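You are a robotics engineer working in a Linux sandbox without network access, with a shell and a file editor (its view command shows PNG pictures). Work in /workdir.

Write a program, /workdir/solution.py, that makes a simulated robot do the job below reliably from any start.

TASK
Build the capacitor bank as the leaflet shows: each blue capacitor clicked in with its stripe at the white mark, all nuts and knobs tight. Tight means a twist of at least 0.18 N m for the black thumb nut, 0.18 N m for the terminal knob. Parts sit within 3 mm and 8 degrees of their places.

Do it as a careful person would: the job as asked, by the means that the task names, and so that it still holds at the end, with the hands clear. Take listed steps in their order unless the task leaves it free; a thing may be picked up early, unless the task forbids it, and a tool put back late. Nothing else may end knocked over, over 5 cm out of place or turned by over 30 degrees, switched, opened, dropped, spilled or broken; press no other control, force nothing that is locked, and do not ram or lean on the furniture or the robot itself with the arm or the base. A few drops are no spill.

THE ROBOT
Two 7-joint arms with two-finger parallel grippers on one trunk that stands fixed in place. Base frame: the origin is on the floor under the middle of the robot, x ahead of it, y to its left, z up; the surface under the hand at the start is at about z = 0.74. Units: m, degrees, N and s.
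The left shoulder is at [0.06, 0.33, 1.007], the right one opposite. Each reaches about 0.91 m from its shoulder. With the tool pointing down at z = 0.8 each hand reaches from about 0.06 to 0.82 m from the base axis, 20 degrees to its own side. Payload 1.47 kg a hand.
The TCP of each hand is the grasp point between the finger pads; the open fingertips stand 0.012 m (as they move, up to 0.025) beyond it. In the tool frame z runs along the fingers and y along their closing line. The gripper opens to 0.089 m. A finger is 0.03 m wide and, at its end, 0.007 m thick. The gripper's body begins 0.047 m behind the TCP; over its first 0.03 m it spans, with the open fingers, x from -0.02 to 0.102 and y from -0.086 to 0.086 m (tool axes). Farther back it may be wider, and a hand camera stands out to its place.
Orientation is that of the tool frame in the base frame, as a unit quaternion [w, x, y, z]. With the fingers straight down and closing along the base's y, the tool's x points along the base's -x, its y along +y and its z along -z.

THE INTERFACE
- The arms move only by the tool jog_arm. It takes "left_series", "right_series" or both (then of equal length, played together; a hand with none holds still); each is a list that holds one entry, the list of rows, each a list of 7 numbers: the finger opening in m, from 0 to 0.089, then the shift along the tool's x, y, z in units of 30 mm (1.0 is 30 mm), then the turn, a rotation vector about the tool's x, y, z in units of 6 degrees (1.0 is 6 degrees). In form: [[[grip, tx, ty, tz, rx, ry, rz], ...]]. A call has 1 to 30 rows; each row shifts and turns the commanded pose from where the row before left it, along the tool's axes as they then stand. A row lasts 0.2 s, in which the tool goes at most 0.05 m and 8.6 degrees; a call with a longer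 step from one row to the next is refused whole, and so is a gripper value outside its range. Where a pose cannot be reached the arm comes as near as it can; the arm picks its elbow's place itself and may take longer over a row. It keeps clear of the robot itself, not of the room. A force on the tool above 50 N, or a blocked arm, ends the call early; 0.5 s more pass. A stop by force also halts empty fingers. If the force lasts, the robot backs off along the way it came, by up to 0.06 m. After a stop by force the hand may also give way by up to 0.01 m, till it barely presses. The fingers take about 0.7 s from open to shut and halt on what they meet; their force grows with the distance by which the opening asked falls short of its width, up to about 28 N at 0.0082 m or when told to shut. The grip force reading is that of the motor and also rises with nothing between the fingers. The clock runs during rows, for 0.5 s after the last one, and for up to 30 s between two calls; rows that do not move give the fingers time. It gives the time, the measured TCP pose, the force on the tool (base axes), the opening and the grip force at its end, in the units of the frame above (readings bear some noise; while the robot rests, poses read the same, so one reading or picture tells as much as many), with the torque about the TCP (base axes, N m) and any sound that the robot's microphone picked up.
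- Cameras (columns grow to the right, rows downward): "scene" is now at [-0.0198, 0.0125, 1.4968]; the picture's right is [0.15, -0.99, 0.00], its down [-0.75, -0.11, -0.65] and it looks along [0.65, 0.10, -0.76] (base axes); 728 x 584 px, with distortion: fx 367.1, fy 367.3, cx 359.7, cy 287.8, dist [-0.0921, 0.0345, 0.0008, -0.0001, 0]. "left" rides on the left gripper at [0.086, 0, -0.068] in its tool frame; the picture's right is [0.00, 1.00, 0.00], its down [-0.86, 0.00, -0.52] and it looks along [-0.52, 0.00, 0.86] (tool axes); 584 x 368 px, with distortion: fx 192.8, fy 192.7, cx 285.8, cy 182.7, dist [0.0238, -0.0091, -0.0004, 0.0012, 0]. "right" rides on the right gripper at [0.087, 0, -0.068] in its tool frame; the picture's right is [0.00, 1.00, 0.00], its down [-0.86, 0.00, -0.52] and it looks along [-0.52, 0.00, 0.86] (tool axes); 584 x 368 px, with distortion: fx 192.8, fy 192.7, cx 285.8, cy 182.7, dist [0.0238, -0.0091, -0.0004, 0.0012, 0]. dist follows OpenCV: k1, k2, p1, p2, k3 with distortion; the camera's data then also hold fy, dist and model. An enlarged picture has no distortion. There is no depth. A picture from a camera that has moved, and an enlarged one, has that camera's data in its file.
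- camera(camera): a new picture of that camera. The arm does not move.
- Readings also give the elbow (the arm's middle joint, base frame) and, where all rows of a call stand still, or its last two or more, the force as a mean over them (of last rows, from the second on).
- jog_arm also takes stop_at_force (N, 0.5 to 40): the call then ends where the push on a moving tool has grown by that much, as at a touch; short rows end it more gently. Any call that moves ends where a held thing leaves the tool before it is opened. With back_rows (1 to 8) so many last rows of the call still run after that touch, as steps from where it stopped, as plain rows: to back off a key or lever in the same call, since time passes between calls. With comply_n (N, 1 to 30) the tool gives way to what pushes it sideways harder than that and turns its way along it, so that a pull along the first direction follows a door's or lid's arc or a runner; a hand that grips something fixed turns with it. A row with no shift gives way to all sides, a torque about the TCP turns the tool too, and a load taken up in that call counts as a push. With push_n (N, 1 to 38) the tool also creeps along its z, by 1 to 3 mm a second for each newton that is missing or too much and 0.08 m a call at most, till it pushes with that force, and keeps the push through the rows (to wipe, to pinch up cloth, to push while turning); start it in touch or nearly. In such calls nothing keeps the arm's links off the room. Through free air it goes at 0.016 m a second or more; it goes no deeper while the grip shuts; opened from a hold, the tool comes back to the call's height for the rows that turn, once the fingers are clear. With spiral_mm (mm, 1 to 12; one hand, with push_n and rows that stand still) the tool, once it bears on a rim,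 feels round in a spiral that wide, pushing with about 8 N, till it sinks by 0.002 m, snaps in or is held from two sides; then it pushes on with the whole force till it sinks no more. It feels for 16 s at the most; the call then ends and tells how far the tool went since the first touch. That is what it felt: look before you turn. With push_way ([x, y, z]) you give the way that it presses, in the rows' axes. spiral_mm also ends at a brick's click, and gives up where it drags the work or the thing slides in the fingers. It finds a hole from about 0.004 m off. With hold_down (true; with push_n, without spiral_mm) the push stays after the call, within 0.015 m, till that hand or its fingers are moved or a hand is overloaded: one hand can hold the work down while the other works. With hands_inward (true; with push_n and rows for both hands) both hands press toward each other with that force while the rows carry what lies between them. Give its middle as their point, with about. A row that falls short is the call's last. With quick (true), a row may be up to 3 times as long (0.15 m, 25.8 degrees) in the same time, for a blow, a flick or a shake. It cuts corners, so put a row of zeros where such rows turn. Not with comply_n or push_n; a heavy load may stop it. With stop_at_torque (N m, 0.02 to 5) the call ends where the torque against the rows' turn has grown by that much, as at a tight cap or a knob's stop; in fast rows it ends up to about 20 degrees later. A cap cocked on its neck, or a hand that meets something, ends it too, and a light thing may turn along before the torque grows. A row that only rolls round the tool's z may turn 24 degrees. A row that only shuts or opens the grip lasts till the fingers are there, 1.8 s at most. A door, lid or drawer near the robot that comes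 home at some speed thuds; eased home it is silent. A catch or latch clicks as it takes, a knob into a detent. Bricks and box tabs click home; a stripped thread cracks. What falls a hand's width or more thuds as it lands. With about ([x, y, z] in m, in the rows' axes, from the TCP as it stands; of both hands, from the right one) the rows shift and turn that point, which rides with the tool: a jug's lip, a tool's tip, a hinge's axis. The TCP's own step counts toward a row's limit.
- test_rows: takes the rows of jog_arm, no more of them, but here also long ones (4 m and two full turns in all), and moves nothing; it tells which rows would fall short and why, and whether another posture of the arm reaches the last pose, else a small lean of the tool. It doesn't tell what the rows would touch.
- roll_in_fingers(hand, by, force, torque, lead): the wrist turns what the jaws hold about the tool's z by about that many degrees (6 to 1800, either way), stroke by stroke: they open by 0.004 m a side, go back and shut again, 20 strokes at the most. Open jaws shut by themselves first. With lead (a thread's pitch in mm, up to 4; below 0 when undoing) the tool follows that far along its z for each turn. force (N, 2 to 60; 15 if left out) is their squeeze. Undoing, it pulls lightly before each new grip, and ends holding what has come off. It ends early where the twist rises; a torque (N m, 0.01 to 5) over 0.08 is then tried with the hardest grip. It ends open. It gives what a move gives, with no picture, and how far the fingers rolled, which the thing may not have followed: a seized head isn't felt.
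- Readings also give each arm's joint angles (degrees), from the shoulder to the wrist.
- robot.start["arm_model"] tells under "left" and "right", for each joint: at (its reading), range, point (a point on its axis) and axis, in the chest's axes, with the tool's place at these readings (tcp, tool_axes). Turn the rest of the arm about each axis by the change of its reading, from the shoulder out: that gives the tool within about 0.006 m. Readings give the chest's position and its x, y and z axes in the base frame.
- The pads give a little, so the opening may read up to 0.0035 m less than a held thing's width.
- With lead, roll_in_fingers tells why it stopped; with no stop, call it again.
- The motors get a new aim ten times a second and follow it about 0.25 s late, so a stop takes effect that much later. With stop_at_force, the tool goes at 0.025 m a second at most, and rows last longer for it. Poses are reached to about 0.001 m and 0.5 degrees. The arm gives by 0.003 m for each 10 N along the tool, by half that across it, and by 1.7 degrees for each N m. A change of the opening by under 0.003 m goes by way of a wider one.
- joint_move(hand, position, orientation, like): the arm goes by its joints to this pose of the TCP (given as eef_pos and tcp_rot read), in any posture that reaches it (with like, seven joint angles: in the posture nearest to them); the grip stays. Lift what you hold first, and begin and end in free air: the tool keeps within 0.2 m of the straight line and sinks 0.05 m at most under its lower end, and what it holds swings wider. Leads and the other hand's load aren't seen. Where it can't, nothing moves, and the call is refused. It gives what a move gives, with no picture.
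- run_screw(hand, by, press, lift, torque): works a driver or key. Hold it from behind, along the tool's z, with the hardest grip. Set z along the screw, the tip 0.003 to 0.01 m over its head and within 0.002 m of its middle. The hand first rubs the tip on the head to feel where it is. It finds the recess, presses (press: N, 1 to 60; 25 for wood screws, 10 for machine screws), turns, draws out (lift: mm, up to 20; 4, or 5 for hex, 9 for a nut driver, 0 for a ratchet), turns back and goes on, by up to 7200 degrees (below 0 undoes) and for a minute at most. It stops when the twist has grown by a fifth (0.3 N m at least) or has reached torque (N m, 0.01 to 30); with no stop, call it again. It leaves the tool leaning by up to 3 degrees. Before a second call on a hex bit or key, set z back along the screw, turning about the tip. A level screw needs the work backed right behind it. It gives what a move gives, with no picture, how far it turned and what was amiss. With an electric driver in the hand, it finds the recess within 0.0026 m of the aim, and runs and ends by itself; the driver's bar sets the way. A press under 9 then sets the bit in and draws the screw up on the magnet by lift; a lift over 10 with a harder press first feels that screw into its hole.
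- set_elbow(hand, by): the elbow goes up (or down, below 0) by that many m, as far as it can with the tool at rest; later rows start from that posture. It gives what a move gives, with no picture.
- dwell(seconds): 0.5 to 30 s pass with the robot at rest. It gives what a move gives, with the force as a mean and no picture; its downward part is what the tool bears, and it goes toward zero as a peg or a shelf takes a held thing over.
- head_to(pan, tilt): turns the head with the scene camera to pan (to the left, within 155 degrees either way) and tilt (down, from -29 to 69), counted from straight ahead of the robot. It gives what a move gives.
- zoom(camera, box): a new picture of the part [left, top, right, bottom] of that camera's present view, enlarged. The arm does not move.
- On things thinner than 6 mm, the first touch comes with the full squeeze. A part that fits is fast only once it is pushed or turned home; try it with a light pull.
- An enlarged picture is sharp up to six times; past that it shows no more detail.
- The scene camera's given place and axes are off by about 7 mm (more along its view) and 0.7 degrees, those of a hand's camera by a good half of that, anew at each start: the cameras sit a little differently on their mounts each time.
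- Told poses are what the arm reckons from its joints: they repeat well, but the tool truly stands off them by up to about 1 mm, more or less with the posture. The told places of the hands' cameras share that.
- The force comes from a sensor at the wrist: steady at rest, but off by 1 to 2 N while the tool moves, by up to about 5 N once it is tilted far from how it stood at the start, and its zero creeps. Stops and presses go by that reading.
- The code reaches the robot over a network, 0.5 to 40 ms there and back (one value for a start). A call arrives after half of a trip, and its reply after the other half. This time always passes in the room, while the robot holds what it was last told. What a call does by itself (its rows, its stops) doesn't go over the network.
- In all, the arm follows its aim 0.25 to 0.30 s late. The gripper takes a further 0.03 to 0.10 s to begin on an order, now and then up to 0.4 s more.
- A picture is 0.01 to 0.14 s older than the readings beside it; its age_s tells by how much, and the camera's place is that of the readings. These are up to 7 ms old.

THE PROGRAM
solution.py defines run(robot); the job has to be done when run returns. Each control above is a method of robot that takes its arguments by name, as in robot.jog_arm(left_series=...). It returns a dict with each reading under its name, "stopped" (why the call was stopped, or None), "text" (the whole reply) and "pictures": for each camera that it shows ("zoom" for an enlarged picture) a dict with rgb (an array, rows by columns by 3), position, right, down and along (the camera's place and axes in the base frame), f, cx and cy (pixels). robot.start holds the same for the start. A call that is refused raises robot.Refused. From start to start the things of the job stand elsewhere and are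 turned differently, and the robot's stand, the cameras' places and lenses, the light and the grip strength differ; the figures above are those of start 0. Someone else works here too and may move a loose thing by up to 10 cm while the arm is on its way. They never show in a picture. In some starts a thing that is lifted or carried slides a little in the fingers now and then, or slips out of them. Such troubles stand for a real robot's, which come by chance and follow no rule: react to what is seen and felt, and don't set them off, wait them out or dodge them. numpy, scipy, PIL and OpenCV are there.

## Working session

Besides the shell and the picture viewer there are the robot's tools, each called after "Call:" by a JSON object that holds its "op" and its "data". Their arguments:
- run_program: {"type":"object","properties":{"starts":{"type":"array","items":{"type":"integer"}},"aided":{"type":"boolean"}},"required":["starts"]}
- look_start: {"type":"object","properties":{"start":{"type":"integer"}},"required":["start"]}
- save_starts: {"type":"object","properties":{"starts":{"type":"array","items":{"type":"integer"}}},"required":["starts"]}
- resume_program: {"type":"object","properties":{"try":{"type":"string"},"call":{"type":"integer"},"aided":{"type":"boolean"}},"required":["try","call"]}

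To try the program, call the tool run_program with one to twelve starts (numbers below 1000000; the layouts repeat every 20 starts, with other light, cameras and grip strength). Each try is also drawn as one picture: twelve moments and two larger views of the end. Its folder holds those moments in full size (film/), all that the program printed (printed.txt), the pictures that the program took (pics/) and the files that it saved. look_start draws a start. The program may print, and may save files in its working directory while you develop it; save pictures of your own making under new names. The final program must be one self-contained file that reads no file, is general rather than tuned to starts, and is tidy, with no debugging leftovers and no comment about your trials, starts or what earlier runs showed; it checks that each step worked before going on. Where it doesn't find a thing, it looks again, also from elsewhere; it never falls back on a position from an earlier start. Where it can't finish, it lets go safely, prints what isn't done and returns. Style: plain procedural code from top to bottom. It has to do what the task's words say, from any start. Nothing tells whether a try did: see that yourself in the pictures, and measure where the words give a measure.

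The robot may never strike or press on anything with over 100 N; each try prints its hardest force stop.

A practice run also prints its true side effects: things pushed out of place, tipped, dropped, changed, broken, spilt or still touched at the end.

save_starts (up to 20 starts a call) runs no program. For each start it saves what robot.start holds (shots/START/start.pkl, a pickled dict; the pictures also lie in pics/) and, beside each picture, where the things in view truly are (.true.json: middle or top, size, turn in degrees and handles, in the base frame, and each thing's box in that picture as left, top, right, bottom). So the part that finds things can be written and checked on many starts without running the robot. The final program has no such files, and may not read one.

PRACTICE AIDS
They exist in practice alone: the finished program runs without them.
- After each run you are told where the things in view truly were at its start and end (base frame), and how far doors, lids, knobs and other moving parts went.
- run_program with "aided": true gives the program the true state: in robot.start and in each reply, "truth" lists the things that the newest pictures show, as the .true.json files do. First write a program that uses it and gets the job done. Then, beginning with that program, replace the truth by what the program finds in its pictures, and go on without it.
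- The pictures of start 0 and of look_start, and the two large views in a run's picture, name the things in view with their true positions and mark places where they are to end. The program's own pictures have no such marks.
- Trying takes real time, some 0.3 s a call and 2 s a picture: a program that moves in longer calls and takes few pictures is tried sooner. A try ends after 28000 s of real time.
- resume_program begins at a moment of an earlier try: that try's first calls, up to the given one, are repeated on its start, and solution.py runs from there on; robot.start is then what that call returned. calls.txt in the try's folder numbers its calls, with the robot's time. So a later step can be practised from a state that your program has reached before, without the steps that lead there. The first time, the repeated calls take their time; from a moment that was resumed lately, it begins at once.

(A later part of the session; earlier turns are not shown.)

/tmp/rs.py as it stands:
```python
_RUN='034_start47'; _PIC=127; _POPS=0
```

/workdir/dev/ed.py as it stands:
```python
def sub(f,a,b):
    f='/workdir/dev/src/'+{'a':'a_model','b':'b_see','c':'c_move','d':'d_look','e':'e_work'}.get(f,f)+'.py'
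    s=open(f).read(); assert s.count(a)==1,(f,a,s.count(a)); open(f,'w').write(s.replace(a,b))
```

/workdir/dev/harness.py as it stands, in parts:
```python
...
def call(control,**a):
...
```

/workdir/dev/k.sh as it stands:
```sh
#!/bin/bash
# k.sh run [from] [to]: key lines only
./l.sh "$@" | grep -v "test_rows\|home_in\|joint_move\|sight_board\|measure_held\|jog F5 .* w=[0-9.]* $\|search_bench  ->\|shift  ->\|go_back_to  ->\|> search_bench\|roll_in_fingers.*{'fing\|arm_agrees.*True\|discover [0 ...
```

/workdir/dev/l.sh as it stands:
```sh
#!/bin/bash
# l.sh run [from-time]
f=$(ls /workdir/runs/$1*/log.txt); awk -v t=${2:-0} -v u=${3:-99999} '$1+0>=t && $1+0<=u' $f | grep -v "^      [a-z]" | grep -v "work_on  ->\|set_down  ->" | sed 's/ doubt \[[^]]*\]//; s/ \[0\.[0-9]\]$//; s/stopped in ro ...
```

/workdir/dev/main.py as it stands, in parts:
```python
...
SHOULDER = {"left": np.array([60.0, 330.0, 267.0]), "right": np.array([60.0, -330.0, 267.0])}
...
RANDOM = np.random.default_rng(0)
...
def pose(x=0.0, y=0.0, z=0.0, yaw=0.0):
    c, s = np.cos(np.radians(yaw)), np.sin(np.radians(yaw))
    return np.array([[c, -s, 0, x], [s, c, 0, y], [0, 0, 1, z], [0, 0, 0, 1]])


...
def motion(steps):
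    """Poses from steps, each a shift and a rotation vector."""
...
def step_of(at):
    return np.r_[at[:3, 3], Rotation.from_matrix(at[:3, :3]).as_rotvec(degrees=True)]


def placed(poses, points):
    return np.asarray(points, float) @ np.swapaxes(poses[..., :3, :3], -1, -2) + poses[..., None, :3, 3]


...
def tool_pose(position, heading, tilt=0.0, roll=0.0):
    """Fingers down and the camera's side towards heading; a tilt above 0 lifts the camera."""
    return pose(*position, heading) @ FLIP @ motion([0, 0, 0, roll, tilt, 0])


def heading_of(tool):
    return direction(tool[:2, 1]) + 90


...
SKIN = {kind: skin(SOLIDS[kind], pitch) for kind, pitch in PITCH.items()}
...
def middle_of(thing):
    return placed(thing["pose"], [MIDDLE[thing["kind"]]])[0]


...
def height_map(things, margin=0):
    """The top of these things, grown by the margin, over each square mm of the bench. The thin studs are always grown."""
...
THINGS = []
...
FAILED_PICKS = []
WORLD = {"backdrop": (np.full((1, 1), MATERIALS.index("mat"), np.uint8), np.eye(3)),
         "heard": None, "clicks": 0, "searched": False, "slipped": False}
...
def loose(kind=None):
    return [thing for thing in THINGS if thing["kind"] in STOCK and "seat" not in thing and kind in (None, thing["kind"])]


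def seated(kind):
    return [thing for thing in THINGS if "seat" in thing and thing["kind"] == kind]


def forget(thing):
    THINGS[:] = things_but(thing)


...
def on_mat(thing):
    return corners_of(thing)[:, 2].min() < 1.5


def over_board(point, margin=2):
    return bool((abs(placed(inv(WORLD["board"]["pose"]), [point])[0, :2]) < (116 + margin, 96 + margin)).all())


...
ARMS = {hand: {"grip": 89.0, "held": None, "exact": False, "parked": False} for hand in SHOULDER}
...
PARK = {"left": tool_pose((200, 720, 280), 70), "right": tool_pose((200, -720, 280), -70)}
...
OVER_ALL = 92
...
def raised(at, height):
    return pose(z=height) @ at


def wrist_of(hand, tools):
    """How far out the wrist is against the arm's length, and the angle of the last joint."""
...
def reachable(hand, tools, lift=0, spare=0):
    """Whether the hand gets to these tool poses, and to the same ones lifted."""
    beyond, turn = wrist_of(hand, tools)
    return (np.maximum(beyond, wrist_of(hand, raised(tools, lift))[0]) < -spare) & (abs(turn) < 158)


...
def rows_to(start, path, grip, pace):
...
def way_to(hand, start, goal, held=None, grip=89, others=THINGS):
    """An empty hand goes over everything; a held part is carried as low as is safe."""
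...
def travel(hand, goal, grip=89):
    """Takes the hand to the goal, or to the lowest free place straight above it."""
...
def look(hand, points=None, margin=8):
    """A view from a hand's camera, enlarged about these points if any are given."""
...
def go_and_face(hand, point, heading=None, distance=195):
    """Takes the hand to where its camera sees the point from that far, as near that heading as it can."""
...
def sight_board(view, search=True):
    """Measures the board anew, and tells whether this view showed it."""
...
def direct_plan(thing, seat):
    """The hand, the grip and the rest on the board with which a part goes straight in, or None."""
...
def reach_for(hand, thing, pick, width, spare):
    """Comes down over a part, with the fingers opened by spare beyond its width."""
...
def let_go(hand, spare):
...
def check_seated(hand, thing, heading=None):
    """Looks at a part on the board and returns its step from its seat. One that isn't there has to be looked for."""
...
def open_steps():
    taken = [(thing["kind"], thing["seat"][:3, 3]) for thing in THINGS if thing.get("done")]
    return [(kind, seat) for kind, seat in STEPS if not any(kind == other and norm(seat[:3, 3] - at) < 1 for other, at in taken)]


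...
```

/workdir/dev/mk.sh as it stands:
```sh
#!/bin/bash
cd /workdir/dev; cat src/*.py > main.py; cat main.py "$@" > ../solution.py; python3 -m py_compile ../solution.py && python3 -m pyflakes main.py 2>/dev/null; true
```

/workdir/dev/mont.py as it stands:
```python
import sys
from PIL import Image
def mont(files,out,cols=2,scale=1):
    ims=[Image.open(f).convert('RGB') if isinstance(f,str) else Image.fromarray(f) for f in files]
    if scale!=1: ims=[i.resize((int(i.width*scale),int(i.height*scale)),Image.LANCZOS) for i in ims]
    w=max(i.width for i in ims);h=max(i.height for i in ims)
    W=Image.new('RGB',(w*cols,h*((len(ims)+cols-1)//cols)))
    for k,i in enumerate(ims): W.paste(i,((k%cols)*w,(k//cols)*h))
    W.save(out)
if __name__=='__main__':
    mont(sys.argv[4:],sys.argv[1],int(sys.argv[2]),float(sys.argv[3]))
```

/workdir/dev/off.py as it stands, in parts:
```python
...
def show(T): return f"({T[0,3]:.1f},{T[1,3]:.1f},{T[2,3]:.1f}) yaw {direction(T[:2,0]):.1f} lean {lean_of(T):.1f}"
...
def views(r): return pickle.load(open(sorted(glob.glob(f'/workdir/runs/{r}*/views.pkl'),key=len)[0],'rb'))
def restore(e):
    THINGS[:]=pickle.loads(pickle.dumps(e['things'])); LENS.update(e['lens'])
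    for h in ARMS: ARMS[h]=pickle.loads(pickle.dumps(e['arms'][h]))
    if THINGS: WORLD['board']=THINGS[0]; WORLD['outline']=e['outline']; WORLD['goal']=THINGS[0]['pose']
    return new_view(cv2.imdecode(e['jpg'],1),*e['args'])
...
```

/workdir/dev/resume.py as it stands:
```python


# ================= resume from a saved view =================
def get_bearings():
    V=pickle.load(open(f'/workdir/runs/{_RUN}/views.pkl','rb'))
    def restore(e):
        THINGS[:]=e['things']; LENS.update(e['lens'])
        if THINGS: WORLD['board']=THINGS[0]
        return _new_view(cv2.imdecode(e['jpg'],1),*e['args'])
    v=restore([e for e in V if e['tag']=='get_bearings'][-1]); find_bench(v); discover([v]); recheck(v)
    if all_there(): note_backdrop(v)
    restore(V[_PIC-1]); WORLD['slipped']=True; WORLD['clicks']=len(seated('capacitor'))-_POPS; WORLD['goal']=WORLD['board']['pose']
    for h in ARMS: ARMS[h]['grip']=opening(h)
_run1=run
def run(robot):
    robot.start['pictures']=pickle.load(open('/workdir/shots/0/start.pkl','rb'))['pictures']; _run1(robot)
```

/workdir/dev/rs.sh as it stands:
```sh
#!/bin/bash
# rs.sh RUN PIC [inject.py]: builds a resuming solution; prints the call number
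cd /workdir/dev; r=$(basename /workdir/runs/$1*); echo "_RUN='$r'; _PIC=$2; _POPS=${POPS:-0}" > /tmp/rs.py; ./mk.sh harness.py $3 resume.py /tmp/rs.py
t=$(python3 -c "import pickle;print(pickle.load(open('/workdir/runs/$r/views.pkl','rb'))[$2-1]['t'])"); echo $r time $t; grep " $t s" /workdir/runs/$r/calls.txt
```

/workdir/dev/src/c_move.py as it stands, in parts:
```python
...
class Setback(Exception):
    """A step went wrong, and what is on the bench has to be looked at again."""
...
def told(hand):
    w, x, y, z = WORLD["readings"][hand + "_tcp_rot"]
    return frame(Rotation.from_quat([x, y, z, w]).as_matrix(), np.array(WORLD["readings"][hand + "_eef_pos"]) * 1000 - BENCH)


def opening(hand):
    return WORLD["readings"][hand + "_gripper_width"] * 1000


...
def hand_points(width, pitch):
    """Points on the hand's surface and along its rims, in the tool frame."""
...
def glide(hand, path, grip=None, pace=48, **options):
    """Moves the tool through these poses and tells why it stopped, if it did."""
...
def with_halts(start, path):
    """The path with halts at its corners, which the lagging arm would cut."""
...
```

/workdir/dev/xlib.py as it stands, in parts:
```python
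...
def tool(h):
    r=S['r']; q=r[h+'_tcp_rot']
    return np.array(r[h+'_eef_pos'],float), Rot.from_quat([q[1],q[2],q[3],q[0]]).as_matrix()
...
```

```bash
cd /workdir/dev; ./k.sh 040_start74 896 1060 | cut -c1-190 | head -60; sed -n 141,451p src/b_see.py
```

```text
  896.6 #112 measure_anyhow left red bar(410,102.5,21.1|3.8,33.7) view -> True colour 0.34
  896.6 #112 inspect left red bar(410,102.5,21.1|3.8,33.7) None -> True  TRUTH d=[-0.9, 2, 2.1] dyaw=-2.2 tilt=41 share 0.78
  896.6 #112 > shift red bar(410,102.5,21.1|3.8,33.7) (-43,-67,34|180,0)
  904.4 #112 take left red bar(410,102.5,21.1|3.8,33.7) (67.7,11.3,33.5|-90,160) 4.50 16 -> None w=5.3
  904.4 #112 > set_down left (500,75,33.5|0,160)
  911.1 #112    jog F3 at (501.1,75,35.3|0.2,160) F=[-0.7, -0.1, 0.1] w=4.9 touch
  913.3 #112    jog_arm {'push_n': 3} at (500.2,74.9,35.2|0.2,159.9) F=[-0.8, 0.4, 2.6] w=4.9 
  916.2 #112 > press_home 
  919.2 #114 measure_seated left capacitor(402,175.9,14|82,0) -> [-0.31, 0.1, 0.76, 0.02, 0.35, 2.0] best 0.65
  923.5 #114    jog F17 at (406.4,175.2,88.5|-88.1,179.9) F=[-0.5, 0, -0.1] w=0.0 
  925.7 #114    jog_arm {'push_n': 17} at (406.8,175,88|-88.1,179.8) F=[-7.5, 3.4, 16.4] w=0.0 
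  942.5 #116 measure_seated right capacitor(340.7,184.1,14|81.9,0) -> [0.03, 0.02, -0.09, 0.15, -0.63, -0.0] best 0.79
  946.8 #116    jog F17 at (336.6,185,88.7|71.9,179.9) F=[0.8, 0.4, 1.2] w=0.0 
  948.9 #116    jog_arm {'push_n': 17} at (336.6,185.1,88.6|71.9,179.9) F=[-3, -7.8, 16.1] w=0.0 
  952.3 #118 measure_seated right capacitor(395.2,123.9,14|81.9,0) -> [0.24, 1.83, 1.75, -1.63, -0.32, -7.0] best 0.48
  956.4 #120 measure_seated right capacitor(395.5,124.2,14|81.9,0) -> [0.11, 0.71, -1.76, -0.57, -0.01, -11.0] best 0.76
  962.6 #122 measure_seated right capacitor(394.7,124,14|82,0) -> [-0.23, 0.73, 4.64, -0.84, -0.22, -1.0] best 0.37
  962.6 #122 SETBACK the capacitor does not sit right
  966.9 #124 measure_seated right capacitor(333.7,132.4,14|81.9,0) -> [0.03, 0.13, -0.25, 0.12, -0.44, 1.0] best 0.77
  972.0 #124    jog F17 at (330,133.1,88.6|71.8,179.8) F=[1, 0.3, 0.2] w=0.0 
  974.2 #124    jog_arm {'push_n': 17} at (330.2,133.3,88.5|71.9,179.9) F=[-3.8, -8.1, 17.1] w=0.0 
  977.1 #126 measure_seated right capacitor(388,72.1,14|81.9,0) -> [-0.04, 1.55, 0.95, -1.88, -0.62, -5.0] best 0.64
  981.4 #126    jog F17 at (392.7,72.1,89.9|71.8,179.8) F=[1.8, 0.5, 3.1] w=0.0 
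  983.6 #126    jog_arm {'push_n': 17} at (392.6,71.6,88.4|71.8,179.8) F=[-2, -5.9, 16.0] w=0.0  {'heard': 'snap'}
  985.4 #126 press_home  -> None 0 [1.1]
 1004.9 #128 discover 2 capacitor(387.2,123.8,14.2|80.6,6) TRUTH d=[-3.3, 0.4, -0.9] dyaw=0.6 tilt=4
 1004.9 #128 > work_on capacitor (0,-4,14|0,0)
 1029.2 #134 measure_anyhow left capacitor(391.8,125.3,15.4|-104.1,0.2) view -> True colour 0.25
 1029.2 #134 inspect left capacitor(391.8,125.3,15.4|-104.1,0.2) None -> True  TRUTH d=[-1.2, 1.3, 0.5] dyaw=175.9 tilt=4 share 0.48
 1029.2 #134 > shift capacitor(391.8,125.3,15.4|-104.1,0.2) (0,-4,14|0,0)
    expected = {MATERIALS[k]: cv2.dilate((materials == k).astype(np.uint8), slack).astype(np.float32)
                for k in np.flatnonzero(np.bincount(materials.ravel()))}
    known = np.max([mask * view["fits"][MATERIALS.index(other)] for other, mask in expected.items()], axis=0)
    gain, scope = np.zeros((2, *view["fits"].shape), np.float32)
    for k in np.unique(SKIN[kind][:, 7].astype(int)):
        colour = next(iter(LOOKS[MATERIALS[k]]))
        better = view["fits"][k] - (0.6 if kind == "leaflet" else known)
        gain[k] = cv2.GaussianBlur(better * view["open"], (0, 0), 0.2 * PITCH[kind] * scale)
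        scope[k] = view["open"] * (1 - np.max([mask * LOOKS[other].get(colour, 0) for other, mask in expected.items()], axis=0))
    return {"view": view, "gain": gain, "scope": scope, "nearness": nearness}


def agreement(kind, poses, proofs, layer="gain"):
    """For each pose, the sum of that layer over the pixels that the thing would cover, and their number."""
    points, normals, areas, materials = np.split(SKIN[kind], (3, 6, 7), 1)
    total, covered = np.zeros(len(poses)), np.zeros(len(poses)) + 1e-6
    for proof in proofs:
        view, (height, width) = proof["view"], proof["nearness"].shape
        seen = (inv(view["pose"]) @ poses).astype(np.float32)
        x, y, depth = np.moveaxis(seen[:, :3, :3] @ points.T.astype(np.float32) + seen[:, :3, 3:], 1, 0)
        camera = -(seen[:, :3, :3] * seen[:, :3, 3:]).sum(1)
        depth = np.maximum(depth, 10)
        weights = np.maximum(camera @ normals.T - (normals * points).sum(1), 0) * areas[:, 0] / (depth * depth * depth)
        columns, rows = (view["f"] * along / depth + centre + 0.5 for along, centre in zip((x, y), view["centre"].tolist()))
        cells = np.clip(rows, 0, height - 1).astype(int) * width + np.clip(columns, 0, width - 1).astype(int)
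        shown = (columns > 0) & (columns < width) & (rows > 0) & (rows < height) & ((depth - 3) * proof["nearness"].take(cells) < 1)
        total += (weights * shown * proof[layer].take(cells + materials[:, 0].astype(int) * height * width)).sum(1)
        covered += weights.sum(1)
    return total, covered


def search_pose(kind, seeds, proofs, scatter, on_bench=True, rounds=14):
    """The pose near the seeds that fits the evidence best, and its share of what could agree, less the share of its colour round it.

    The scatter of the trial shifts and turns, in base axes, shrinks from round to round.
    """
    best = np.array(seeds)
    for k in range(rounds):
        steps = RANDOM.normal(size=(len(best), 240 // len(best) + 12, 6)) * scatter * 0.06 ** (k / (rounds - 1))
        steps[:, 0] = 0
        middles = placed(best, [MIDDLE[kind]])
        trials = motion(steps) @ best[:, None]
        trials[..., :3, 3] += middles + steps[..., :3] - placed(trials, [MIDDLE[kind]])[..., 0, :]
        lowest = placed(trials, CORNERS[kind])[..., 2].min(-1)
        trials[..., 2, 3] -= lowest if on_bench else np.minimum(lowest, 0)
        total = agreement(kind, trials.reshape(-1, 4, 4), proofs)[0].reshape(steps.shape[:2])
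        order = np.argsort(-total.max(1))[:max(1, int(len(best) * 0.75))]
        best = trials[order, total.argmax(1)[order]]
    scope, covered = agreement(kind, best[:1], proofs, "scope")
    hulls = hulls_of([{"kind": kind, "pose": best[0]}])
    halos = [proof["gain"][MATERIALS.index(MAIN_MATERIAL[kind])][painted(proof["view"], hulls, 8) > painted(proof["view"], hulls, 3)]
             for proof in proofs]
    return best[0], total.max() / max(scope[0], 0.3 * covered[0]) - (kind in STOCK) * np.maximum(np.concatenate(halos + [[0]]), 0).mean()


def seeds_at(kind, point, upright=True):
    """Poses of a part about this point: upright ones, or ones on each of its sides."""
    turns = [(0, 0)] if upright else [(0, 0), (180, 0), (90, 0), (-90, 0), (0, 90), (0, -90)]
    yaws = range(0, 360, 30 if upright else 60)
    return [pose(*point, yaw) @ motion([0, 0, 0, *turn, 0]) @ pose(*-MIDDLE[kind]) for turn in turns for yaw in yaws]


def blobs(kind, proofs):
    """The views and middles of the patches of the kind's main material, those of the most fitting size first."""
    main, found = MATERIALS.index(MAIN_MATERIAL[kind]), []
    expected = SKIN[kind][SKIN[kind][:, 7] == main, 6].sum() / 4
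    for proof in proofs:
        view = proof["view"]
        _, _, stats, centres = cv2.connectedComponentsWithStats((proof["gain"][main] > 0.35).astype(np.uint8))
        for area, centre in zip(stats[1:, 4], centres[1:]):
            point = point_at(view, centre, 15)
            ratio = area * (project(view, [point])[1][0] / view["f"]) ** 2 / expected
            near = min(norm(point - shoulder) for shoulder in SHOULDER.values()) < 1000 or kind == "board"
            rolled_on = WORLD["slipped"] and kind in ROUND and point[0] > WORLD["outline"][:, 0].mean()
            if ratio > 0.08 and near and room_to_edge(point) > (-30 if rolled_on else 8):
                found.append((abs(np.log(ratio)), view, centre))
    return [entry[1:] for entry in sorted(found, key=lambda entry: entry[0])]


# ---------------------------------------------------------------- measuring things by their edges

def find_edges(view, edges, at, window):
    """For edge samples, the strongest fitting step of colour within the window across each."""
    points, outward = placed(at, edges[:, :3]), edges[:, 3:6] @ at[:3, :3].T
    pixels, depth = project(view, points)
    along = project(view, points + 0.1 * np.cross(at[:3, 2], outward))[0] - pixels
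    along /= norm(along, axis=1)[:, None] + 1e-9
    across = along[:, ::-1] * (1, -1)
    across *= np.sign(((project(view, points + 0.1 * outward)[0] - pixels) * across).sum(1))[:, None]
    reach = np.maximum(window * view["f"] / depth, 2)
    pitch = np.maximum(reach / 16, 0.35)
    offsets = np.arange(-20, 21) * pitch[:, None]
    line = pixels[:, None] + offsets[..., None] * across[:, None]
    profile = sum(sample(view["rgb"], line + k * along[:, None]) for k in (-1.5, 0, 1.5)) / 3
    change, offsets, weights = profile[:, :-4] - profile[:, 4:], offsets[:, 2:-2], edges[:, None, 6:9]
    slope = np.where(weights.any(2), (change * weights).sum(2), 0.6 * norm(change, axis=2))
    peak = (slope * np.exp(-0.5 * (offsets / reach[:, None]) ** 2))[:, 1:-1].argmax(1) + 1
    rows = np.arange(len(edges))
    before, top, after = (slope[rows, peak + k] for k in (-1, 0, 1))
    offset = offsets[rows, peak] + pitch * np.clip(0.5 * (before - after) / np.minimum(before - 2 * top + after, -1e-6), -0.5, 0.5)
    found = (top > 6) & (top >= before) & (top >= after)
    return edges[found, :3], (pixels + offset[:, None] * across)[found], across[found]


def fit_edges(kind, start, views, heights, doubt, axes=np.eye(3), windows=(3, 2, 1, 0.6, 0.5)):
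    """Refines a pose, whose shifts and turns in these axes are in doubt by that much.

    Returns the pose, the share of visible edge samples that fit it, and the doubt that remains.
    """
    pivot, change, at = frame(axes, start[:3, 3]), np.zeros(6), start
    for window in windows:
        matches, expected = [], 0
        for view in views:
            points, outward = placed(at, EDGES[kind][:, :3]), EDGES[kind][:, 3:6] @ at[:3, :3].T
            facing = ((view["pose"][:3, 3] - points) * outward).sum(1) * EDGES[kind][:, 9] >= 0
            edges = EDGES[kind][facing & in_sight(view, points, heights)]
            expected += len(edges)
            if len(edges):
                matches.append((view, *find_edges(view, edges, at, window)))
        for _ in range(3):
            normal, slope, fitting = np.diag(1 / np.square(doubt)), -change / np.square(doubt), 0
            for view, points, targets, across in matches:
                world = placed(at, points)
                pixels, depth = project(view, world)
                inward = -((pixels - view["centre"]) * across).sum(1) / view["f"]
                pull = np.c_[across, inward] @ view["pose"][:3, :3].T @ axes * (view["f"] / depth)[:, None]
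                jacobian = np.c_[pull, np.radians(np.cross((world - at[:3, 3]) @ axes, pull))]
                misses = ((targets - pixels) * across).sum(1)
                noise = np.maximum(0.3 * window * view["f"] / depth, 0.45)
                weights = 0.25 / (noise ** 2 + misses ** 2)
                normal += jacobian.T @ (jacobian * weights[:, None])
                slope += jacobian.T @ (misses * weights)
                fitting += (abs(misses) < 2 * noise).sum()
            change = change + np.linalg.solve(normal, slope)
            at = pivot @ motion(change) @ inv(pivot) @ start
    return at, fitting / max(expected, 20), np.sqrt(np.diag(inv(normal)))


def top_of_capacitor(view, at, radii):
    """The colours on circles about a capacitor's top, by radius and by degree from its x."""
    angles = np.radians(np.arange(360))
    points = np.stack([np.outer(radii, np.cos(angles)), np.outer(radii, np.sin(angles)), np.full((len(radii), 360), 50)], -1)
    return sample(view["rgb"], project(view, placed(at, points))[0])


def turned_to_stripe(view, at):
    """The capacitor's pose turned so that its white sector is at -y, and how clearly that shows."""
    colours = top_of_capacitor(view, at, np.arange(11, 16)).mean(0) + 8
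    whiteness = np.log(colours[:, 0] / colours[:, 2])
    sector = np.convolve(np.tile(whiteness, 3), np.ones(45) / 45, "same")[360:720]
    peak = sector.argmax()
    return at @ pose(yaw=peak + 90), sector[peak] - np.roll(sector, -peak)[50:310].max()


def turned_to_cross(view, at):
    """The capacitor's pose turned by the least angle that lays its axes on the cross in its top."""
    shade = top_of_capacitor(view, at, np.arange(2.5, 6.1, 0.5)).sum(2)
    arms = (shade / shade.mean(1)[:, None]).mean(0).reshape(4, 90).mean(0)
    return at @ pose(yaw=(np.convolve(np.tile(arms, 3), np.hanning(13), "same")[90:180].argmin() + 45) % 90 - 45)


def turned_to_label(view, at):
    """The snubber's pose turned so that the longer line of its label is at -y."""
    xs, ys = np.meshgrid(np.arange(-17, 17.1, 0.5), np.arange(-9, 9.1, 0.5))
    shade = sample(view["rgb"], project(view, placed(at, np.stack([xs, ys, np.full(xs.shape, 34)], -1)))[0])[..., 0]
    ink = 1 - shade / cv2.morphologyEx(shade + 1, cv2.MORPH_CLOSE, np.ones((9, 9)))
    return at @ pose(yaw=180 * ((np.maximum(ink - 0.08, 0) * np.sign(ys) * xs ** 2).sum() > 0))


# ---------------------------------------------------------------- what stands on the bench

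THINGS = []
MISSES = []
FAILED_PICKS = []
WORLD = {"backdrop": (np.full((1, 1), MATERIALS.index("mat"), np.uint8), np.eye(3)),
         "heard": None, "clicks": 0, "searched": False, "slipped": False}


def things_but(*left_out):
    return [thing for thing in THINGS if not any(thing is other for other in left_out)]


def loose(kind=None):
    return [thing for thing in THINGS if thing["kind"] in STOCK and "seat" not in thing and kind in (None, thing["kind"])]


def seated(kind):
    return [thing for thing in THINGS if "seat" in thing and thing["kind"] == kind]


def forget(thing):
    THINGS[:] = things_but(thing)


def give_up(thing):
    """Forgets a part that wasn't where it was seen. What shows near there counts for less from then on."""
    forget(thing)
    MISSES.append((thing["kind"], middle_of(thing)))


def missing(kind):
    return STOCK[kind] - sum(thing["kind"] == kind for thing in THINGS)


def room_to_edge(point):
    return cv2.pointPolygonTest(WORLD["outline"], (float(point[0]), float(point[1])), True)


def find_bench(view):
    """Notes the outline of the mat, the board and the leaflet. Tells whether the board was there."""
    red, green, _ = cv2.split(view["rgb"] + 8)
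    mask = ((view["fits"][MATERIALS.index("mat")] > 0.55) & (red < 0.64 * green)).astype(np.uint8)
    contours, _ = cv2.findContours(cv2.morphologyEx(mask, cv2.MORPH_OPEN, np.ones((5, 5))), cv2.RETR_EXTERNAL, cv2.CHAIN_APPROX_SIMPLE)
    if not contours:
        return False
    hull = cv2.convexHull(max(contours, key=cv2.contourArea))[:, 0]
    WORLD["outline"] = cv2.boxPoints(cv2.minAreaRect(np.array([point_at(view, pixel, 0)[:2] for pixel in hull], np.float32)))
    proofs = [evidence(view, "board", [])]
    fits = [search_pose("board", seeds_at("board", point_at(view, pixel, 14)), proofs, (15, 15, 0, 0, 0, 12))
            for _, pixel in blobs("board", proofs)[:2]]
    at, share = max(fits, key=lambda fit: fit[1], default=(None, 0))
    if share < 0.4:
        return False
    at, _, _ = fit_edges("board", at, [view], height_map([]), (5, 5, 0.01, 0.01, 0.01, 2), windows=(6, 4, 3, 2))
    WORLD["board"] = {"kind": "board", "pose": at}
    seeds = [pose(at[0, 3] + x, at[1, 3] + y, 0, -90) for x in (250, 300, 350, 400) for y in range(-240, 241, 80)]
    at, share = search_pose("leaflet", seeds, [evidence(view, "leaflet", [WORLD["board"]])], (30, 30, 0, 0, 0, 8), rounds=24)
    THINGS[:] = [WORLD["board"]] + [{"kind": "leaflet", "pose": at}] * bool(share > 0.3)
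    return True


def on_mat(thing):
    return corners_of(thing)[:, 2].min() < 1.5


def over_board(point, margin=2):
    return bool((abs(placed(inv(WORLD["board"]["pose"]), [point])[0, :2]) < (116 + margin, 96 + margin)).all())


def recheck(view, radius=np.inf):
    """Follows the parts on the mat that this view shows within the radius. Forgets those that are gone, and tells whether any is."""
    count = len(THINGS)
    for thing in filter(on_mat, loose()):
        kind, at = thing["kind"], thing["pose"]
        if norm(middle_of(thing)[:2] - view["pose"][:2, 3]) > radius or not in_picture(view, project(view, corners_of(thing))[0]).all():
            continue
        proofs = [evidence(view, kind, things_but(thing))]
        if np.divide(*agreement(kind, at[None], proofs, "scope"))[0] > 0.55:
            found, share = search_pose(kind, [at], proofs, (3, 3, 0, 0, 0, 4), rounds=8)
            if share < 0.3:
                forget(thing)
            elif share > 0.6:
                thing["pose"] = found
    return len(THINGS) < count


def discover(views, radius=np.inf):
    """Adds the missing parts that these views show within the radius, at rough poses.

    Once a part has slipped, what shows in line with the board may lie on it, and takes two views.
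    """
    for upright, least in ((True, 0.7), (True, 0.5), (False, 0.4)):
        for kind in STOCK:
            while missing(kind) > 0:
                proofs, fits = [evidence(view, kind, THINGS) for view in views], []
                for view, pixel in blobs(kind, proofs):
                    point = point_at(view, pixel, MIDDLE[kind][2])
                    over = [place for place in (point_at(view, pixel, height) for height in (30, 55, 85))
                            if WORLD["slipped"] and over_board(place, 5)]
                    if (len(fits) > 2 + len(views) or norm(point[:2] - view["pose"][:2, 3]) > radius
                            or over and (upright or len(views) < 2)):
                        continue
                    if upright:
                        fit = search_pose(kind, seeds_at(kind, point), proofs, (10, 10, 0, 0, 0, 15))
                    else:
                        seeds = sum((seeds_at(kind, place, False) for place in [point, *over]), [])
                        fit = search_pose(kind, seeds, proofs, (8, 8, 6, 15, 15, 15), not over, 18)
                    middle = placed(fit[0], [MIDDLE[kind]])[0]
                    misses = sum(kind == other and norm(middle - place) < 40 for other, place in MISSES)
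                    if over or not over_board(middle):
                        fits.append((fit[0], fit[1] - 0.12 * misses))
                        if fits[-1][1] > 0.8:
                            break
                at, share = max(fits, key=lambda fit: fit[1], default=(None, 0))
                if share < least:
                    break
                THINGS.append({"kind": kind, "pose": at})


def note_backdrop(view):
    """With every part found, notes the bench's own yellow and black marks, so that none is taken for a lost part later."""
    backdrop, bare = render(view, [])[0], painted(view, hulls_of(THINGS), 25) == 0
    for kind in ("nut", "strap"):
        material = MATERIALS.index(MAIN_MATERIAL[kind])
        marks = bare & (evidence(view, kind, THINGS)["gain"][material] > 0.2)
        backdrop[cv2.morphologyEx(marks.astype(np.uint8), cv2.MORPH_CLOSE, np.ones((7, 7))) > 0] = material
    WORLD["backdrop"] = backdrop, bench_to_picture(view)


def mosaic(tiles):
    """One picture from enlarged parts of the same view, with its focal length and centre."""
    focal = min(tile["f"] for tile in tiles)
    spans = np.array([[(np.array(corner) - (tile["cx"], tile["cy"])) / tile["f"] * focal
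                       for corner in ((0, 0), tile["rgb"].shape[1::-1])] for tile in tiles])
    centre = -spans[:, 0].min(0)
    size = (spans[:, 1].max(0) + centre).astype(int)
    rgb = np.zeros((size[1], size[0], 3), np.uint8)
    for tile, span in zip(tiles, spans):
        warp = np.c_[np.eye(2) * focal / tile["f"], span[0] + centre]
        cv2.warpAffine(np.ascontiguousarray(tile["rgb"]), warp, tuple(size), rgb, borderMode=cv2.BORDER_TRANSPARENT)
    return rgb, focal, centre
```

```bash
cd /workdir/dev; mkdir -p bak/v4; cp src/*.py bak/v4/; cat > /tmp/e1.py <<'EOF'
from ed import sub
sub('c','''    if held and ("left the tool" in (stopped or "") or opening(hand) < 0.45 * held["width"]):
        arm["held"], WORLD["lost at"], WORLD["slipped"] = None, told(hand)[:3, 3], True
        raise Setback(f"the {held['kind']} slipped out")
''','''    if held and ("left the tool" in (stopped or "") or opening(hand) < 1.2):
        arm["held"], WORLD["lost at"], WORLD["slipped"] = None, told(hand)[:3, 3], True
        raise Setback(f"the {held['kind']} slipped out")
    if held and abs(opening(hand) - held["width"]) > 7:
        held["width"], held["askew"], WORLD["slipped"] = opening(hand), True, True
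        raise Setback(f"the {held['kind']} has turned in the fingers")
''')
sub('c','''    """An empty hand goes over everything; a held part is carried as low as is safe."""
    heights = height_map(others, 9)
    if held:
        points = np.vstack([hand_points(round(held["width"]), 12), placed(held["grasp"], SKIN[held["kind"]][:, :3])])
''','''    """An empty hand goes over everything; a held part is carried as low as is safe. One that is askew may point any way."""
    heights = height_map(others, 9)
    if held:
        grasps = [pose(z=20, yaw=turn) @ held["grasp"] for turn in range(0, 360, 45)] if "askew" in held else [held["grasp"]]
        points = np.vstack([hand_points(round(held["width"]), 12), *placed(np.array(grasps), SKIN[held["kind"]][:, :3])])
''')
sub('c','''    """Takes the hand to the goal, or to the lowest free place straight above it."""
''','''    """Takes the hand to the goal, or to the lowest free place straight above it. A grip is checked before it comes over the board."""
''')
sub('c','''    stopped = glide(hand, with_halts(arm["aim"], path), None if arm["held"] else grip)
''','''    path = with_halts(arm["aim"], path)
    brink = max((k for k in range(1, len(path)) if arm["held"] and not over_board(path[k - 1][:3, 3], 25)), default=0)
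    stopped = over_board(goal[:3, 3], 25) and brink and glide(hand, path[:brink])
    stopped = stopped or glide(hand, path[brink * over_board(goal[:3, 3], 25):], None if arm["held"] else grip)
''')
sub('e','''                check_seated(hand, thing, heading_of(thing["pose"] @ grip))
''','''                check_seated(hand, thing, heading_of(thing["pose"] @ grip))
''')
EOF
PYTHONPATH=. python3 /tmp/e1.py; grep -n "def travel" -A22 src/c_move.py; grep -h "jog F18\|stop_at_force': 18" /workdir/runs/040*/log.txt | cut -c1-150 | head -4; grep -h -A3 " take " /workdir/runs/040_start74/log.txt | tail -12 | cut -c1-170
```

```text
251:def travel(hand, goal, grip=89):
252-    """Takes the hand to the goal, or to the lowest free place straight above it. A grip is checked before it comes over the board."""
253-    arm = ARMS[hand]
254-    if not arm["held"]:
255-        if goal is not PARK[hand]:
256-            park(OTHER_HAND[hand])
257-        rise(hand)
258-        untwist(hand)
259-    path = way_to(hand, arm["aim"], goal, arm["held"], grip)
260-    if path is None:
261-        raise Setback(f"the {hand} hand has no free way")
262-    path = with_halts(arm["aim"], path)
263-    brink = max((k for k in range(1, len(path)) if arm["held"] and not over_board(path[k - 1][:3, 3], 25)), default=0)
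264-    stopped = over_board(goal[:3, 3], 25) and brink and glide(hand, path[:brink])
265-    stopped = stopped or glide(hand, path[brink * over_board(goal[:3, 3], 25):], None if arm["held"] else grip)
266-    miss = step_of(inv(arm["aim"]) @ told(hand))
267-    if stopped or norm(miss[:3]) > 12 or norm(miss[3:]) > 4:
268-        arm["aim"], arm["exact"] = told(hand), False
269-        raise Setback(f"the {hand} hand did not get through: {stopped}")
270-    if not arm["exact"] or norm(miss[:3]) > 2.5 or norm(miss[3:]) > 1.2 or (not arm["held"] and abs(elbow_drift(hand)).max() > 15):
271-        settle(hand)
272-
273-
  127.2 # 14    jog_arm {'stop_at_force': 18} at (584.5,-28.8,39.3|-88.1,179.5) F=[2.8, 3.1, 0.8] w=47.5  {}
   99.6 # 11    jog_arm {'stop_at_force': 18} at (593.2,43.4,39.2|-85.2,179.9) F=[1.0, -2.3, -0.1] w=47.7  {}
  145.8 # 13    jog_arm {'stop_at_force': 18} at (567.4,6.1,38.4|6.9,179.6) F=[2.2, -0.9, 0.0] w=47.5  {}
  145.8 # 13    jog_arm {'stop_at_force': 18} at (606.4,-16.7,40.1|79.4,179.7) F=[3.5, -1.2, 0.1] w=47.5  {}
 1070.5 #134    jog_arm {'stop_at_force': 3} at (424.9,325.3,80.5|19.9,179.9) F=[-0.8, 0.2, -14.6] w=34.7 stopped in row 4 (left hand): touch {}
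 1072.7 #134    jog_arm {'push_n': 3} at (425.0,324.8,80.4|19.9,179.8) F=[-0.1, -1.1, -13.0] w=34.7  {}
--
 1141.6 #140 take left capacitor(417.3,323.1,15.4|-73.9,3.7) (-0.8,16.2,60.5|92.4,176.3) 34.76 12 -> None w=34.7 [0.0]
 1141.6 #140 > set_down left (575.0,450.0,62.5|40.0,180.0)
 1147.4 #140    jog_arm {'stop_at_force': 3} at (575.0,450.2,78.7|39.9,179.7) F=[-0.7, 0.2, -13.9] w=34.7 stopped in row 5 (left hand): touch {}
 1149.6 #140    jog_arm {'push_n': 3} at (575.3,450.3,78.7|39.9,179.6) F=[-0.8, -0.3, -12.1] w=34.7  {}
--
 1284.3 #162 take left capacitor(565.3,441.8,15.9|-52.8,2.3) (0.5,11.7,65.3|87.5,172.3) 34.77 12 -> None w=34.7 [0.0]
 1284.3 #162 > set_down left (425.0,350.0,66.5|20.0,170.0)
 1288.5 #162    jog_arm {'stop_at_force': 3} at (425.5,350.2,87.5|20.2,170.1) F=[-0.2, -0.8, -15.4] w=34.7 stopped in row 2 (left hand): touch {}
 1290.7 #162    jog_arm {'push_n': 3} at (425.2,350.5,83.8|20.2,170.3) F=[-0.3, -0.6, -14.2] w=34.7  {}
```

```bash
cd /workdir/dev; cat > /tmp/e1.py <<'EOF'
from ed import sub
sub('c','''    path = with_halts(arm["aim"], path)
    brink = max((k for k in range(1, len(path)) if arm["held"] and not over_board(path[k - 1][:3, 3], 25)), default=0)
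    stopped = over_board(goal[:3, 3], 25) and brink and glide(hand, path[:brink])
    stopped = stopped or glide(hand, path[brink * over_board(goal[:3, 3], 25):], None if arm["held"] else grip)
''','''    for _, leg in itertools.groupby(with_halts(arm["aim"], path), lambda at: bool(arm["held"]) and over_board(at[:3, 3], 25)):
        stopped = glide(hand, list(leg), None if arm["held"] else grip)
        if stopped:
            break
''')
sub('c','''def opening(hand):''','''def upward_force(hand):
    return WORLD["readings"][hand + "_force"][2]


def opening(hand):''')
sub('e','''        if WORLD["readings"][hand + "_force"][2] > 0.5 * force:''','''        if upward_force(hand) > 0.5 * force:''')
sub('e','''    reach_for(hand, thing, thing["pose"] @ grip, width, spare)
    glide(hand, [arm["aim"]], 0)
''','''    reach_for(hand, thing, thing["pose"] @ grip, width, spare)
    unloaded = min(upward_force(hand), 1.5)
    glide(hand, [arm["aim"]], 0)
''')
sub('e','''    arm["held"] = {"kind": thing["kind"], "grasp": motion(step_of(grasp)), "width": width}

''','''    arm["held"] = {"kind": thing["kind"], "grasp": motion(step_of(grasp)), "width": width}
    if not on_mat(thing):
        lift_out(hand, unloaded, spare)


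def lift_out(hand, unloaded, spare):
    """Lifts a part a little off the board. If the board comes along, leaves the part there: it may be in its seat after all."""
    pick = ARMS[hand]["aim"]
    glide(hand, [raised(pick, 12)] * 3, pace=6)
    if upward_force(hand) > unloaded - 4:
        return
    glide(hand, [pick], pace=6)
    FAILED_PICKS.append(pick)
    thing = let_go(hand, spare)
    for kind, seat in open_steps():
        at = WORLD["board"]["pose"] @ seat
        if kind == thing["kind"] and norm(middle_of(thing) - middle_of({"kind": kind, "pose": at})) < 9:
            thing.update(seat=seat, pose=at)
    raise Setback(f"the {thing['kind']} is stuck")

''')
sub('e','''                check_seated(hand, thing, heading_of(thing["pose"] @ grip))
                travel''','''                if seated("strap"):
                    go_and_face(hand, middle_of(thing), heading_of(thing["pose"] @ grip), 175)
                    sight_board(look(hand))
                else:
                    check_seated(hand, thing, heading_of(thing["pose"] @ grip))
                travel''')
sub('e','BAR = {"along": 55,','BAR = {"along": 58,')
EOF
PYTHONPATH=. python3 /tmp/e1.py; grep -c "sit right" /workdir/runs/0[34]*/log.txt | grep -v ":0"; POPS=2 ./rs.sh 040_start74 113
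```

```text
/workdir/runs/034_start47/log.txt:1
/workdir/runs/040_start74/log.txt:1
040_start74 time 919.2
442 919.2 s jog_arm
443 919.2 s zoom
```

Call:
{"op": "resume_program", "data": {"try": "040_start74", "call": 443, "aided": true}}

```text
start 74: the program ran to its end; ended at 1111 s after 135 calls; force stops 0; side effects: none; picture: runs/045_start74/film.png
truly, at the start (base frame, m): link board middle [0.406, 0.172, 0.781], turned 92.0 degrees; hold-down strap middle [0.258, 0.105, 0.745], turned -88.0 degrees; sleeved bus bar middle [0.342, 0.466, 0.757], turned -171.0 degrees; sleeved bus bar middle [0.295, -0.112, 0.757], turned -10.0 degrees; snubber capacitor middle [0.462, -0.041, 0.757], turned 120.0 degrees; link capacitor middle [0.437, 0.415, 0.765], turned 120.0 degrees; link capacitor middle [0.712, 0.429, 0.765], turned 13.0 degrees; link capacitor middle [0.627, 0.548, 0.765], turned 53.0 degrees; link capacitor middle [0.315, 0.332, 0.765], turned -85.0 degrees; link capacitor middle [0.422, 0.489, 0.765], turned 161.0 degrees; link capacitor middle [0.551, 0.514, 0.765], turned 63.0 degrees; black thumb nut middle [0.539, 0.016, 0.748], turned 101.0 degrees; terminal knob middle [0.454, -0.259, 0.751], turned -120.0 degrees; black thumb nut middle [0.441, -0.176, 0.748], turned 46.0 degrees; terminal knob middle [0.375, -0.057, 0.751], turned -121.0 degrees; leaflet middle [0.693, 0.145, 0.873], turned -97.0 degrees
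truly, at the end (base frame, m): link board middle [0.407, 0.175, 0.781], turned 91.0 degrees; hold-down strap middle [0.381, 0.175, 0.809], turned -89.0 degrees; sleeved bus bar middle [0.477, 0.105, 0.791], turned -89.0 degrees; sleeved bus bar middle [0.295, -0.112, 0.757], turned -10.0 degrees; snubber capacitor middle [0.462, -0.041, 0.757], turned 120.0 degrees; link capacitor middle [0.413, 0.124, 0.779], turned 91.0 degrees; link capacitor middle [0.411, 0.228, 0.779], turned 93.0 degrees; link capacitor middle [0.349, 0.226, 0.779], turned 92.0 degrees; link capacitor middle [0.351, 0.122, 0.779], turned 92.0 degrees; link capacitor middle [0.35, 0.174, 0.779], turned 92.0 degrees; link capacitor middle [0.412, 0.176, 0.779], turned 92.0 degrees; black thumb nut middle [0.383, 0.083, 0.822], turned 95.0 degrees; terminal knob middle [0.454, -0.259, 0.751], turned -120.0 degrees; black thumb nut middle [0.379, 0.267, 0.822], turned 15.0 degrees; terminal knob middle [0.375, -0.057, 0.751], turned -121.0 degrees; bay fan middle [0.405, -0.918, 0.78], turned 86.0 degrees
Setback: the left hand has no free way
Setback: the left hand has no free way
Setback: the left hand has no free way
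Setback: the left hand has no free way
Setback: the left hand has no free way
Setback: the left hand has no free way
Setback: the left hand has no free way
Setback: the left hand has no free way
Setback: the left hand has no free way
given up
sim 1108.2 pics 23
```

```bash
cd /workdir/dev; ./l.sh 045_start74 0 2000 | cut -c1-180 | tail -42
```

```text
 1073.9 # 15    jog_arm {'push_n': 3} at (525.7,26.1,28|180,179.9) F=[0.4, -0.4, 2.9] w=21.3 
 1077.6 # 15 shift  -> None  [1.8]
 1077.6 # 15 > work_on red bar (-43,-67,34|180,0)
 1078.9 # 16 sight_board view False -> True (408.5,176,0|91,0)share 0.79
 1078.9 # 17 inspect right red bar(471.4,26.2,0|-0.3,0) 179.95 -> True  TRUTH d=[0.9, 0.1, 0.0] dyaw=-0.3 tilt=0 share 0.54
 1083.5 # 17    jog F5 at (528.8,26,26.6|179.5,179.8) F=[0.8, 0.2, 0.2] w=34.7 
 1084.4 # 17 take right red bar(471.4,26.2,0|-0.3,0) (58,0,26.6|180,180) 21 14 -> None w=20.6
 1089.4 # 18 measure_held right 2 -> True [57.3, -0.3, 27.1, 1.4, -0.1, -179.7]best 0.71 TRUTH d=[0.8, -0.3, 0.3] dyaw=-0.2 tilt=0
 1089.4 # 19 sight_board view -> True (408.6,175.6,0|91,0)share 0.72
 1091.3 # 19    home_in off [0.47, 0.16] miss [-0.63, 0.16, 0.63]
 1093.4 # 19    jog F5 at (477.6,76.9,63.1|91.1,179.5) F=[0.2, -0.1, 0.4] w=20.6 touch
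 1095.5 # 19    jog_arm {'push_n': 5} at (477.5,76.7,60.3|91.3,179.4) F=[-1, -1.6, 3.9] w=20.6 
 1095.5 # 19 put_in right (-43,-67,34|180,0) -> None under 33.5
 1100.4 # 20 sight_board view -> True (408.8,175.6,0|90.9,0)share 0.73
 1100.4 # 21 measure_seated right red bar(476.5,133.7,34|-89.1,0) -> [0.24, 0.67, -1.52, 0.48, 1.37, 0.11] best 0.68
 1100.4 # 21 > work_on blue bar (43,-67,34|0,0)
 1107.0 # 21    joint_move right drift 54 -> 26 [-43.9, -13.5, -23.9, 121.1, -5.6, 71.4, 4.7]
 1108.2 # 21    joint_move right drift 26 -> 4 [-66.3, -12.2, -3.7, 121.1, -0.7, 71.2, 0.5]
 1108.2 # 21 SETBACK the left hand has no free way
 1108.2 # 21 > work_on blue bar (43,-67,34|0,0)
 1108.2 # 21 SETBACK the left hand has no free way
 1108.2 # 21 > work_on blue bar (43,-67,34|0,0)
 1108.2 # 21 SETBACK the left hand has no free way
 1108.2 # 21 > work_on blue bar (43,-67,34|0,0)
 1108.2 # 21 SETBACK the left hand has no free way
 1108.2 # 22 discover 1 
 1108.2 # 22 survey  -> None
 1108.2 # 22 > work_on blue bar (43,-67,34|0,0)
 1108.2 # 22 SETBACK the left hand has no free way
 1108.2 # 22 > work_on blue bar (43,-67,34|0,0)
 1108.2 # 22 SETBACK the left hand has no free way
 1108.2 # 22 > work_on blue bar (43,-67,34|0,0)
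 1108.2 # 22 SETBACK the left hand has no free way
 1108.2 # 22 > work_on blue bar (43,-67,34|0,0)
 1108.2 # 22 SETBACK the left hand has no free way
 1108.2 # 22 > work_on blue bar (43,-67,34|0,0)
 1108.2 # 22 SETBACK the left hand has no free way
 1108.2 # 23 discover 1 
 1108.2 # 23 survey  -> None
 1108.2 # 23 > work_on blue bar (43,-67,34|0,0)
 1108.2 # 23 SETBACK the left hand has no free way
 1108.2 # 23 END
```

```bash
cd /workdir/dev; grep "joint_move left" /workdir/runs/045_start74/log.txt | tail -2; cat > t17.py <<'EOF'
from off import *
V=views('045_start74'); v=restore(V[21]); e=V[21]
M.told=lambda h:e['told'][h]
WORLD['readings']={h+'_joint angles':[-65,-12,0,121,0,71,0] for h in ARMS}
for t in THINGS: print(t['kind'],show(t['pose']),'seat' in t)
bar=loose('blue bar')[0]; print(show(ARMS['left']['aim']),ARMS['left']['parked'])
ARMS['right']['parked']=False
plan=direct_plan(bar,pose(43,-67,34)); print(plan[0],heading_of(bar['pose']@plan[1]))
def tr(h,g,grip=89):
    print(show(g),heading_of(g),wrist_of(h,g),wrist_of(h,ARMS[h]['aim']), way_to(h,ARMS[h]['aim'],g) is not None)
M.travel=tr
M.go_and_face(plan[0],middle_of(bar),heading_of(bar['pose']@plan[1]))
EOF
python3 t17.py
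```

```text
  930.8 #  0    joint_move left drift 30 -> 4 [-66.3, -12.3, -3.5, 121.2, -0.7, 71.1, 0.4]
board (408.8,175.6,0.0) yaw 90.9 lean 0.0 False
leaflet (695.3,148.7,0.0) yaw -97.3 lean 0.0 False
snubber (461.1,-41.8,0.0) yaw -59.7 lean 0.0 False
red knob (453.6,-258.2,0.0) yaw -55.1 lean 0.0 False
blue knob (373.7,-56.2,0.0) yaw -3.7 lean 0.0 False
blue bar (264.1,-108.1,0.0) yaw -9.3 lean 0.0 False
capacitor (351.7,122.6,14.0) yaw 90.9 lean 0.0 True
capacitor (413.7,123.6,14.0) yaw 90.9 lean 0.0 True
capacitor (350.8,174.6,14.0) yaw 90.9 lean 0.0 True
capacitor (412.8,175.6,14.0) yaw 90.9 lean 0.0 True
capacitor (350.0,226.6,14.0) yaw 90.9 lean 0.0 True
capacitor (412.0,227.6,14.0) yaw 90.9 lean 0.0 True
strap (381.8,175.1,64.0) yaw 90.9 lean 0.0 True
nut (383.3,83.1,74.0) yaw 120.9 lean 0.0 True
nut (380.3,267.1,74.0) yaw -59.1 lean 0.0 True
red bar (476.5,133.7,34.0) yaw -89.1 lean 0.0 True
(200.0,720.0,280.0) yaw 70.0 lean 180.0 True
left 170.72193335332761
(296.9,-114.1,126.1) yaw 170.7 lean 180.0 170.72193335332761 (array(-189.69), np.float64(-127.35876491671776)) (array(-203.28), np.float64(-0.2531633945739034)) False
```

```bash
cd /workdir/dev; cat > /tmp/e1.py <<'EOF'
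from ed import sub
sub('c','for pull in (0, 0.2, 0.4)]','for pull in (0, 0.2, 0.4, -0.6)]')
sub('d','''        options.append((abs(turn) + 1.2 * abs(tilt) + 25 - off_axis, raised(tool, max(0, OVER_ALL + 20 - tool[2, 3]))))
''','''        cost = abs(turn) + 1.2 * abs(tilt) - off_axis + RANDOM.random() * min(WORLD["whim"], 90)
        options.append((cost, raised(tool, max(0, OVER_ALL + 20 - tool[2, 3]))))
''')
sub('b','''"searched": False, "slipped": False}''','''"searched": False, "slipped": False, "whim": 0}''')
EOF
PYTHONPATH=. python3 /tmp/e1.py; python3 t17.py | tail -1; cat > t18.py <<'EOF'
from off import *
V=views('045_start74'); v=restore(V[21]); e=V[21]
THINGS[:]=THINGS[:1]
rng=np.random.default_rng(0); bad=0; n=0
def rnd(h):
    while 1:
        t=tool_pose((rng.uniform(180,800),rng.uniform(-600,600),rng.uniform(110,200)),rng.uniform(0,360),rng.choice([0,0,20,40,-20]))
        if reachable(h,t,10): return t
t0=time.time()
for k in range(300):
    h='left' if k%2 else 'right'; a=PARK[h] if k%3==0 else rnd(h); b=PARK[h] if k%3==1 else rnd(h)
    WORLD['readings']={h+'_joint angles':[0]*6+[wrist_of(h,a)[1]*np.sign(SHOULDER[h][1])]}
    if way_to(h,a,b) is None: bad+=1; print(h,show(a),'->',show(b),np.round(wrist_of(h,a)),np.round(wrist_of(h,b)))
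print(bad,time.time()-t0)
EOF
python3 t18.py | tail -30
```

```text
(296.9,-114.1,126.1) yaw 170.7 lean 180.0 170.72193335332761 (array(-189.69), np.float64(-127.35876491671776)) (array(-203.28), np.float64(-0.2531633945739034)) True
right (200.0,-720.0,280.0) yaw -70.0 lean 180.0 -> (186.1,340.6,144.6) yaw 38.4 lean 160.0 [-203.    0.] [-74. -52.]
left (193.4,-332.8,128.7) yaw -38.8 lean 160.0 -> (200.0,720.0,280.0) yaw 70.0 lean 180.0 [-84.  51.] [-203.   -0.]
right (200.0,-720.0,280.0) yaw -70.0 lean 180.0 -> (208.0,-205.8,115.7) yaw 63.3 lean 180.0 [-203.    0.] [-479.   23.]
3 5.021223545074463
```

```bash
cd /workdir/dev; cat > /tmp/x2.py <<'EOF'
_RUN='040_start74'; _PIC=106; _POPS=0
_gb=get_bearings
def get_bearings():
    _gb()
    bar=loose('red bar')[0]; forget(bar)
    grip=tool_pose((55,0,26.6),180); pick=told('left')
    held={'kind':'red bar','grasp':inv(grip),'width':21}
    ARMS['left'].update(aim=pick,grip=0,held=held)
    goal=pose(408.3,174.7,0,91.5)@pose(-43,-67,34,180)@grip
    if _MODE=='new':
        ARMS['right']['parked']=True
        try: travel('left',goal)
        except Setback: pass
        return
    path=with_halts(pick,way_to('left',pick,goal,held))
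    rows=rows_to(pick,path,0,48)
    for a,b in zip((0,25,27),(25,27,30)):
        r=call('jog_arm',left_series=[rows[a:b]]); print(opening('left'),r.get('heard'))
    ARMS['left'].update(aim=path[-1],held=None); WORLD['lost at']=told('left')[:3,3]
_MODE='old'
EOF
./mk.sh harness.py resume.py /tmp/x2.py
```

```text
(no output)
```

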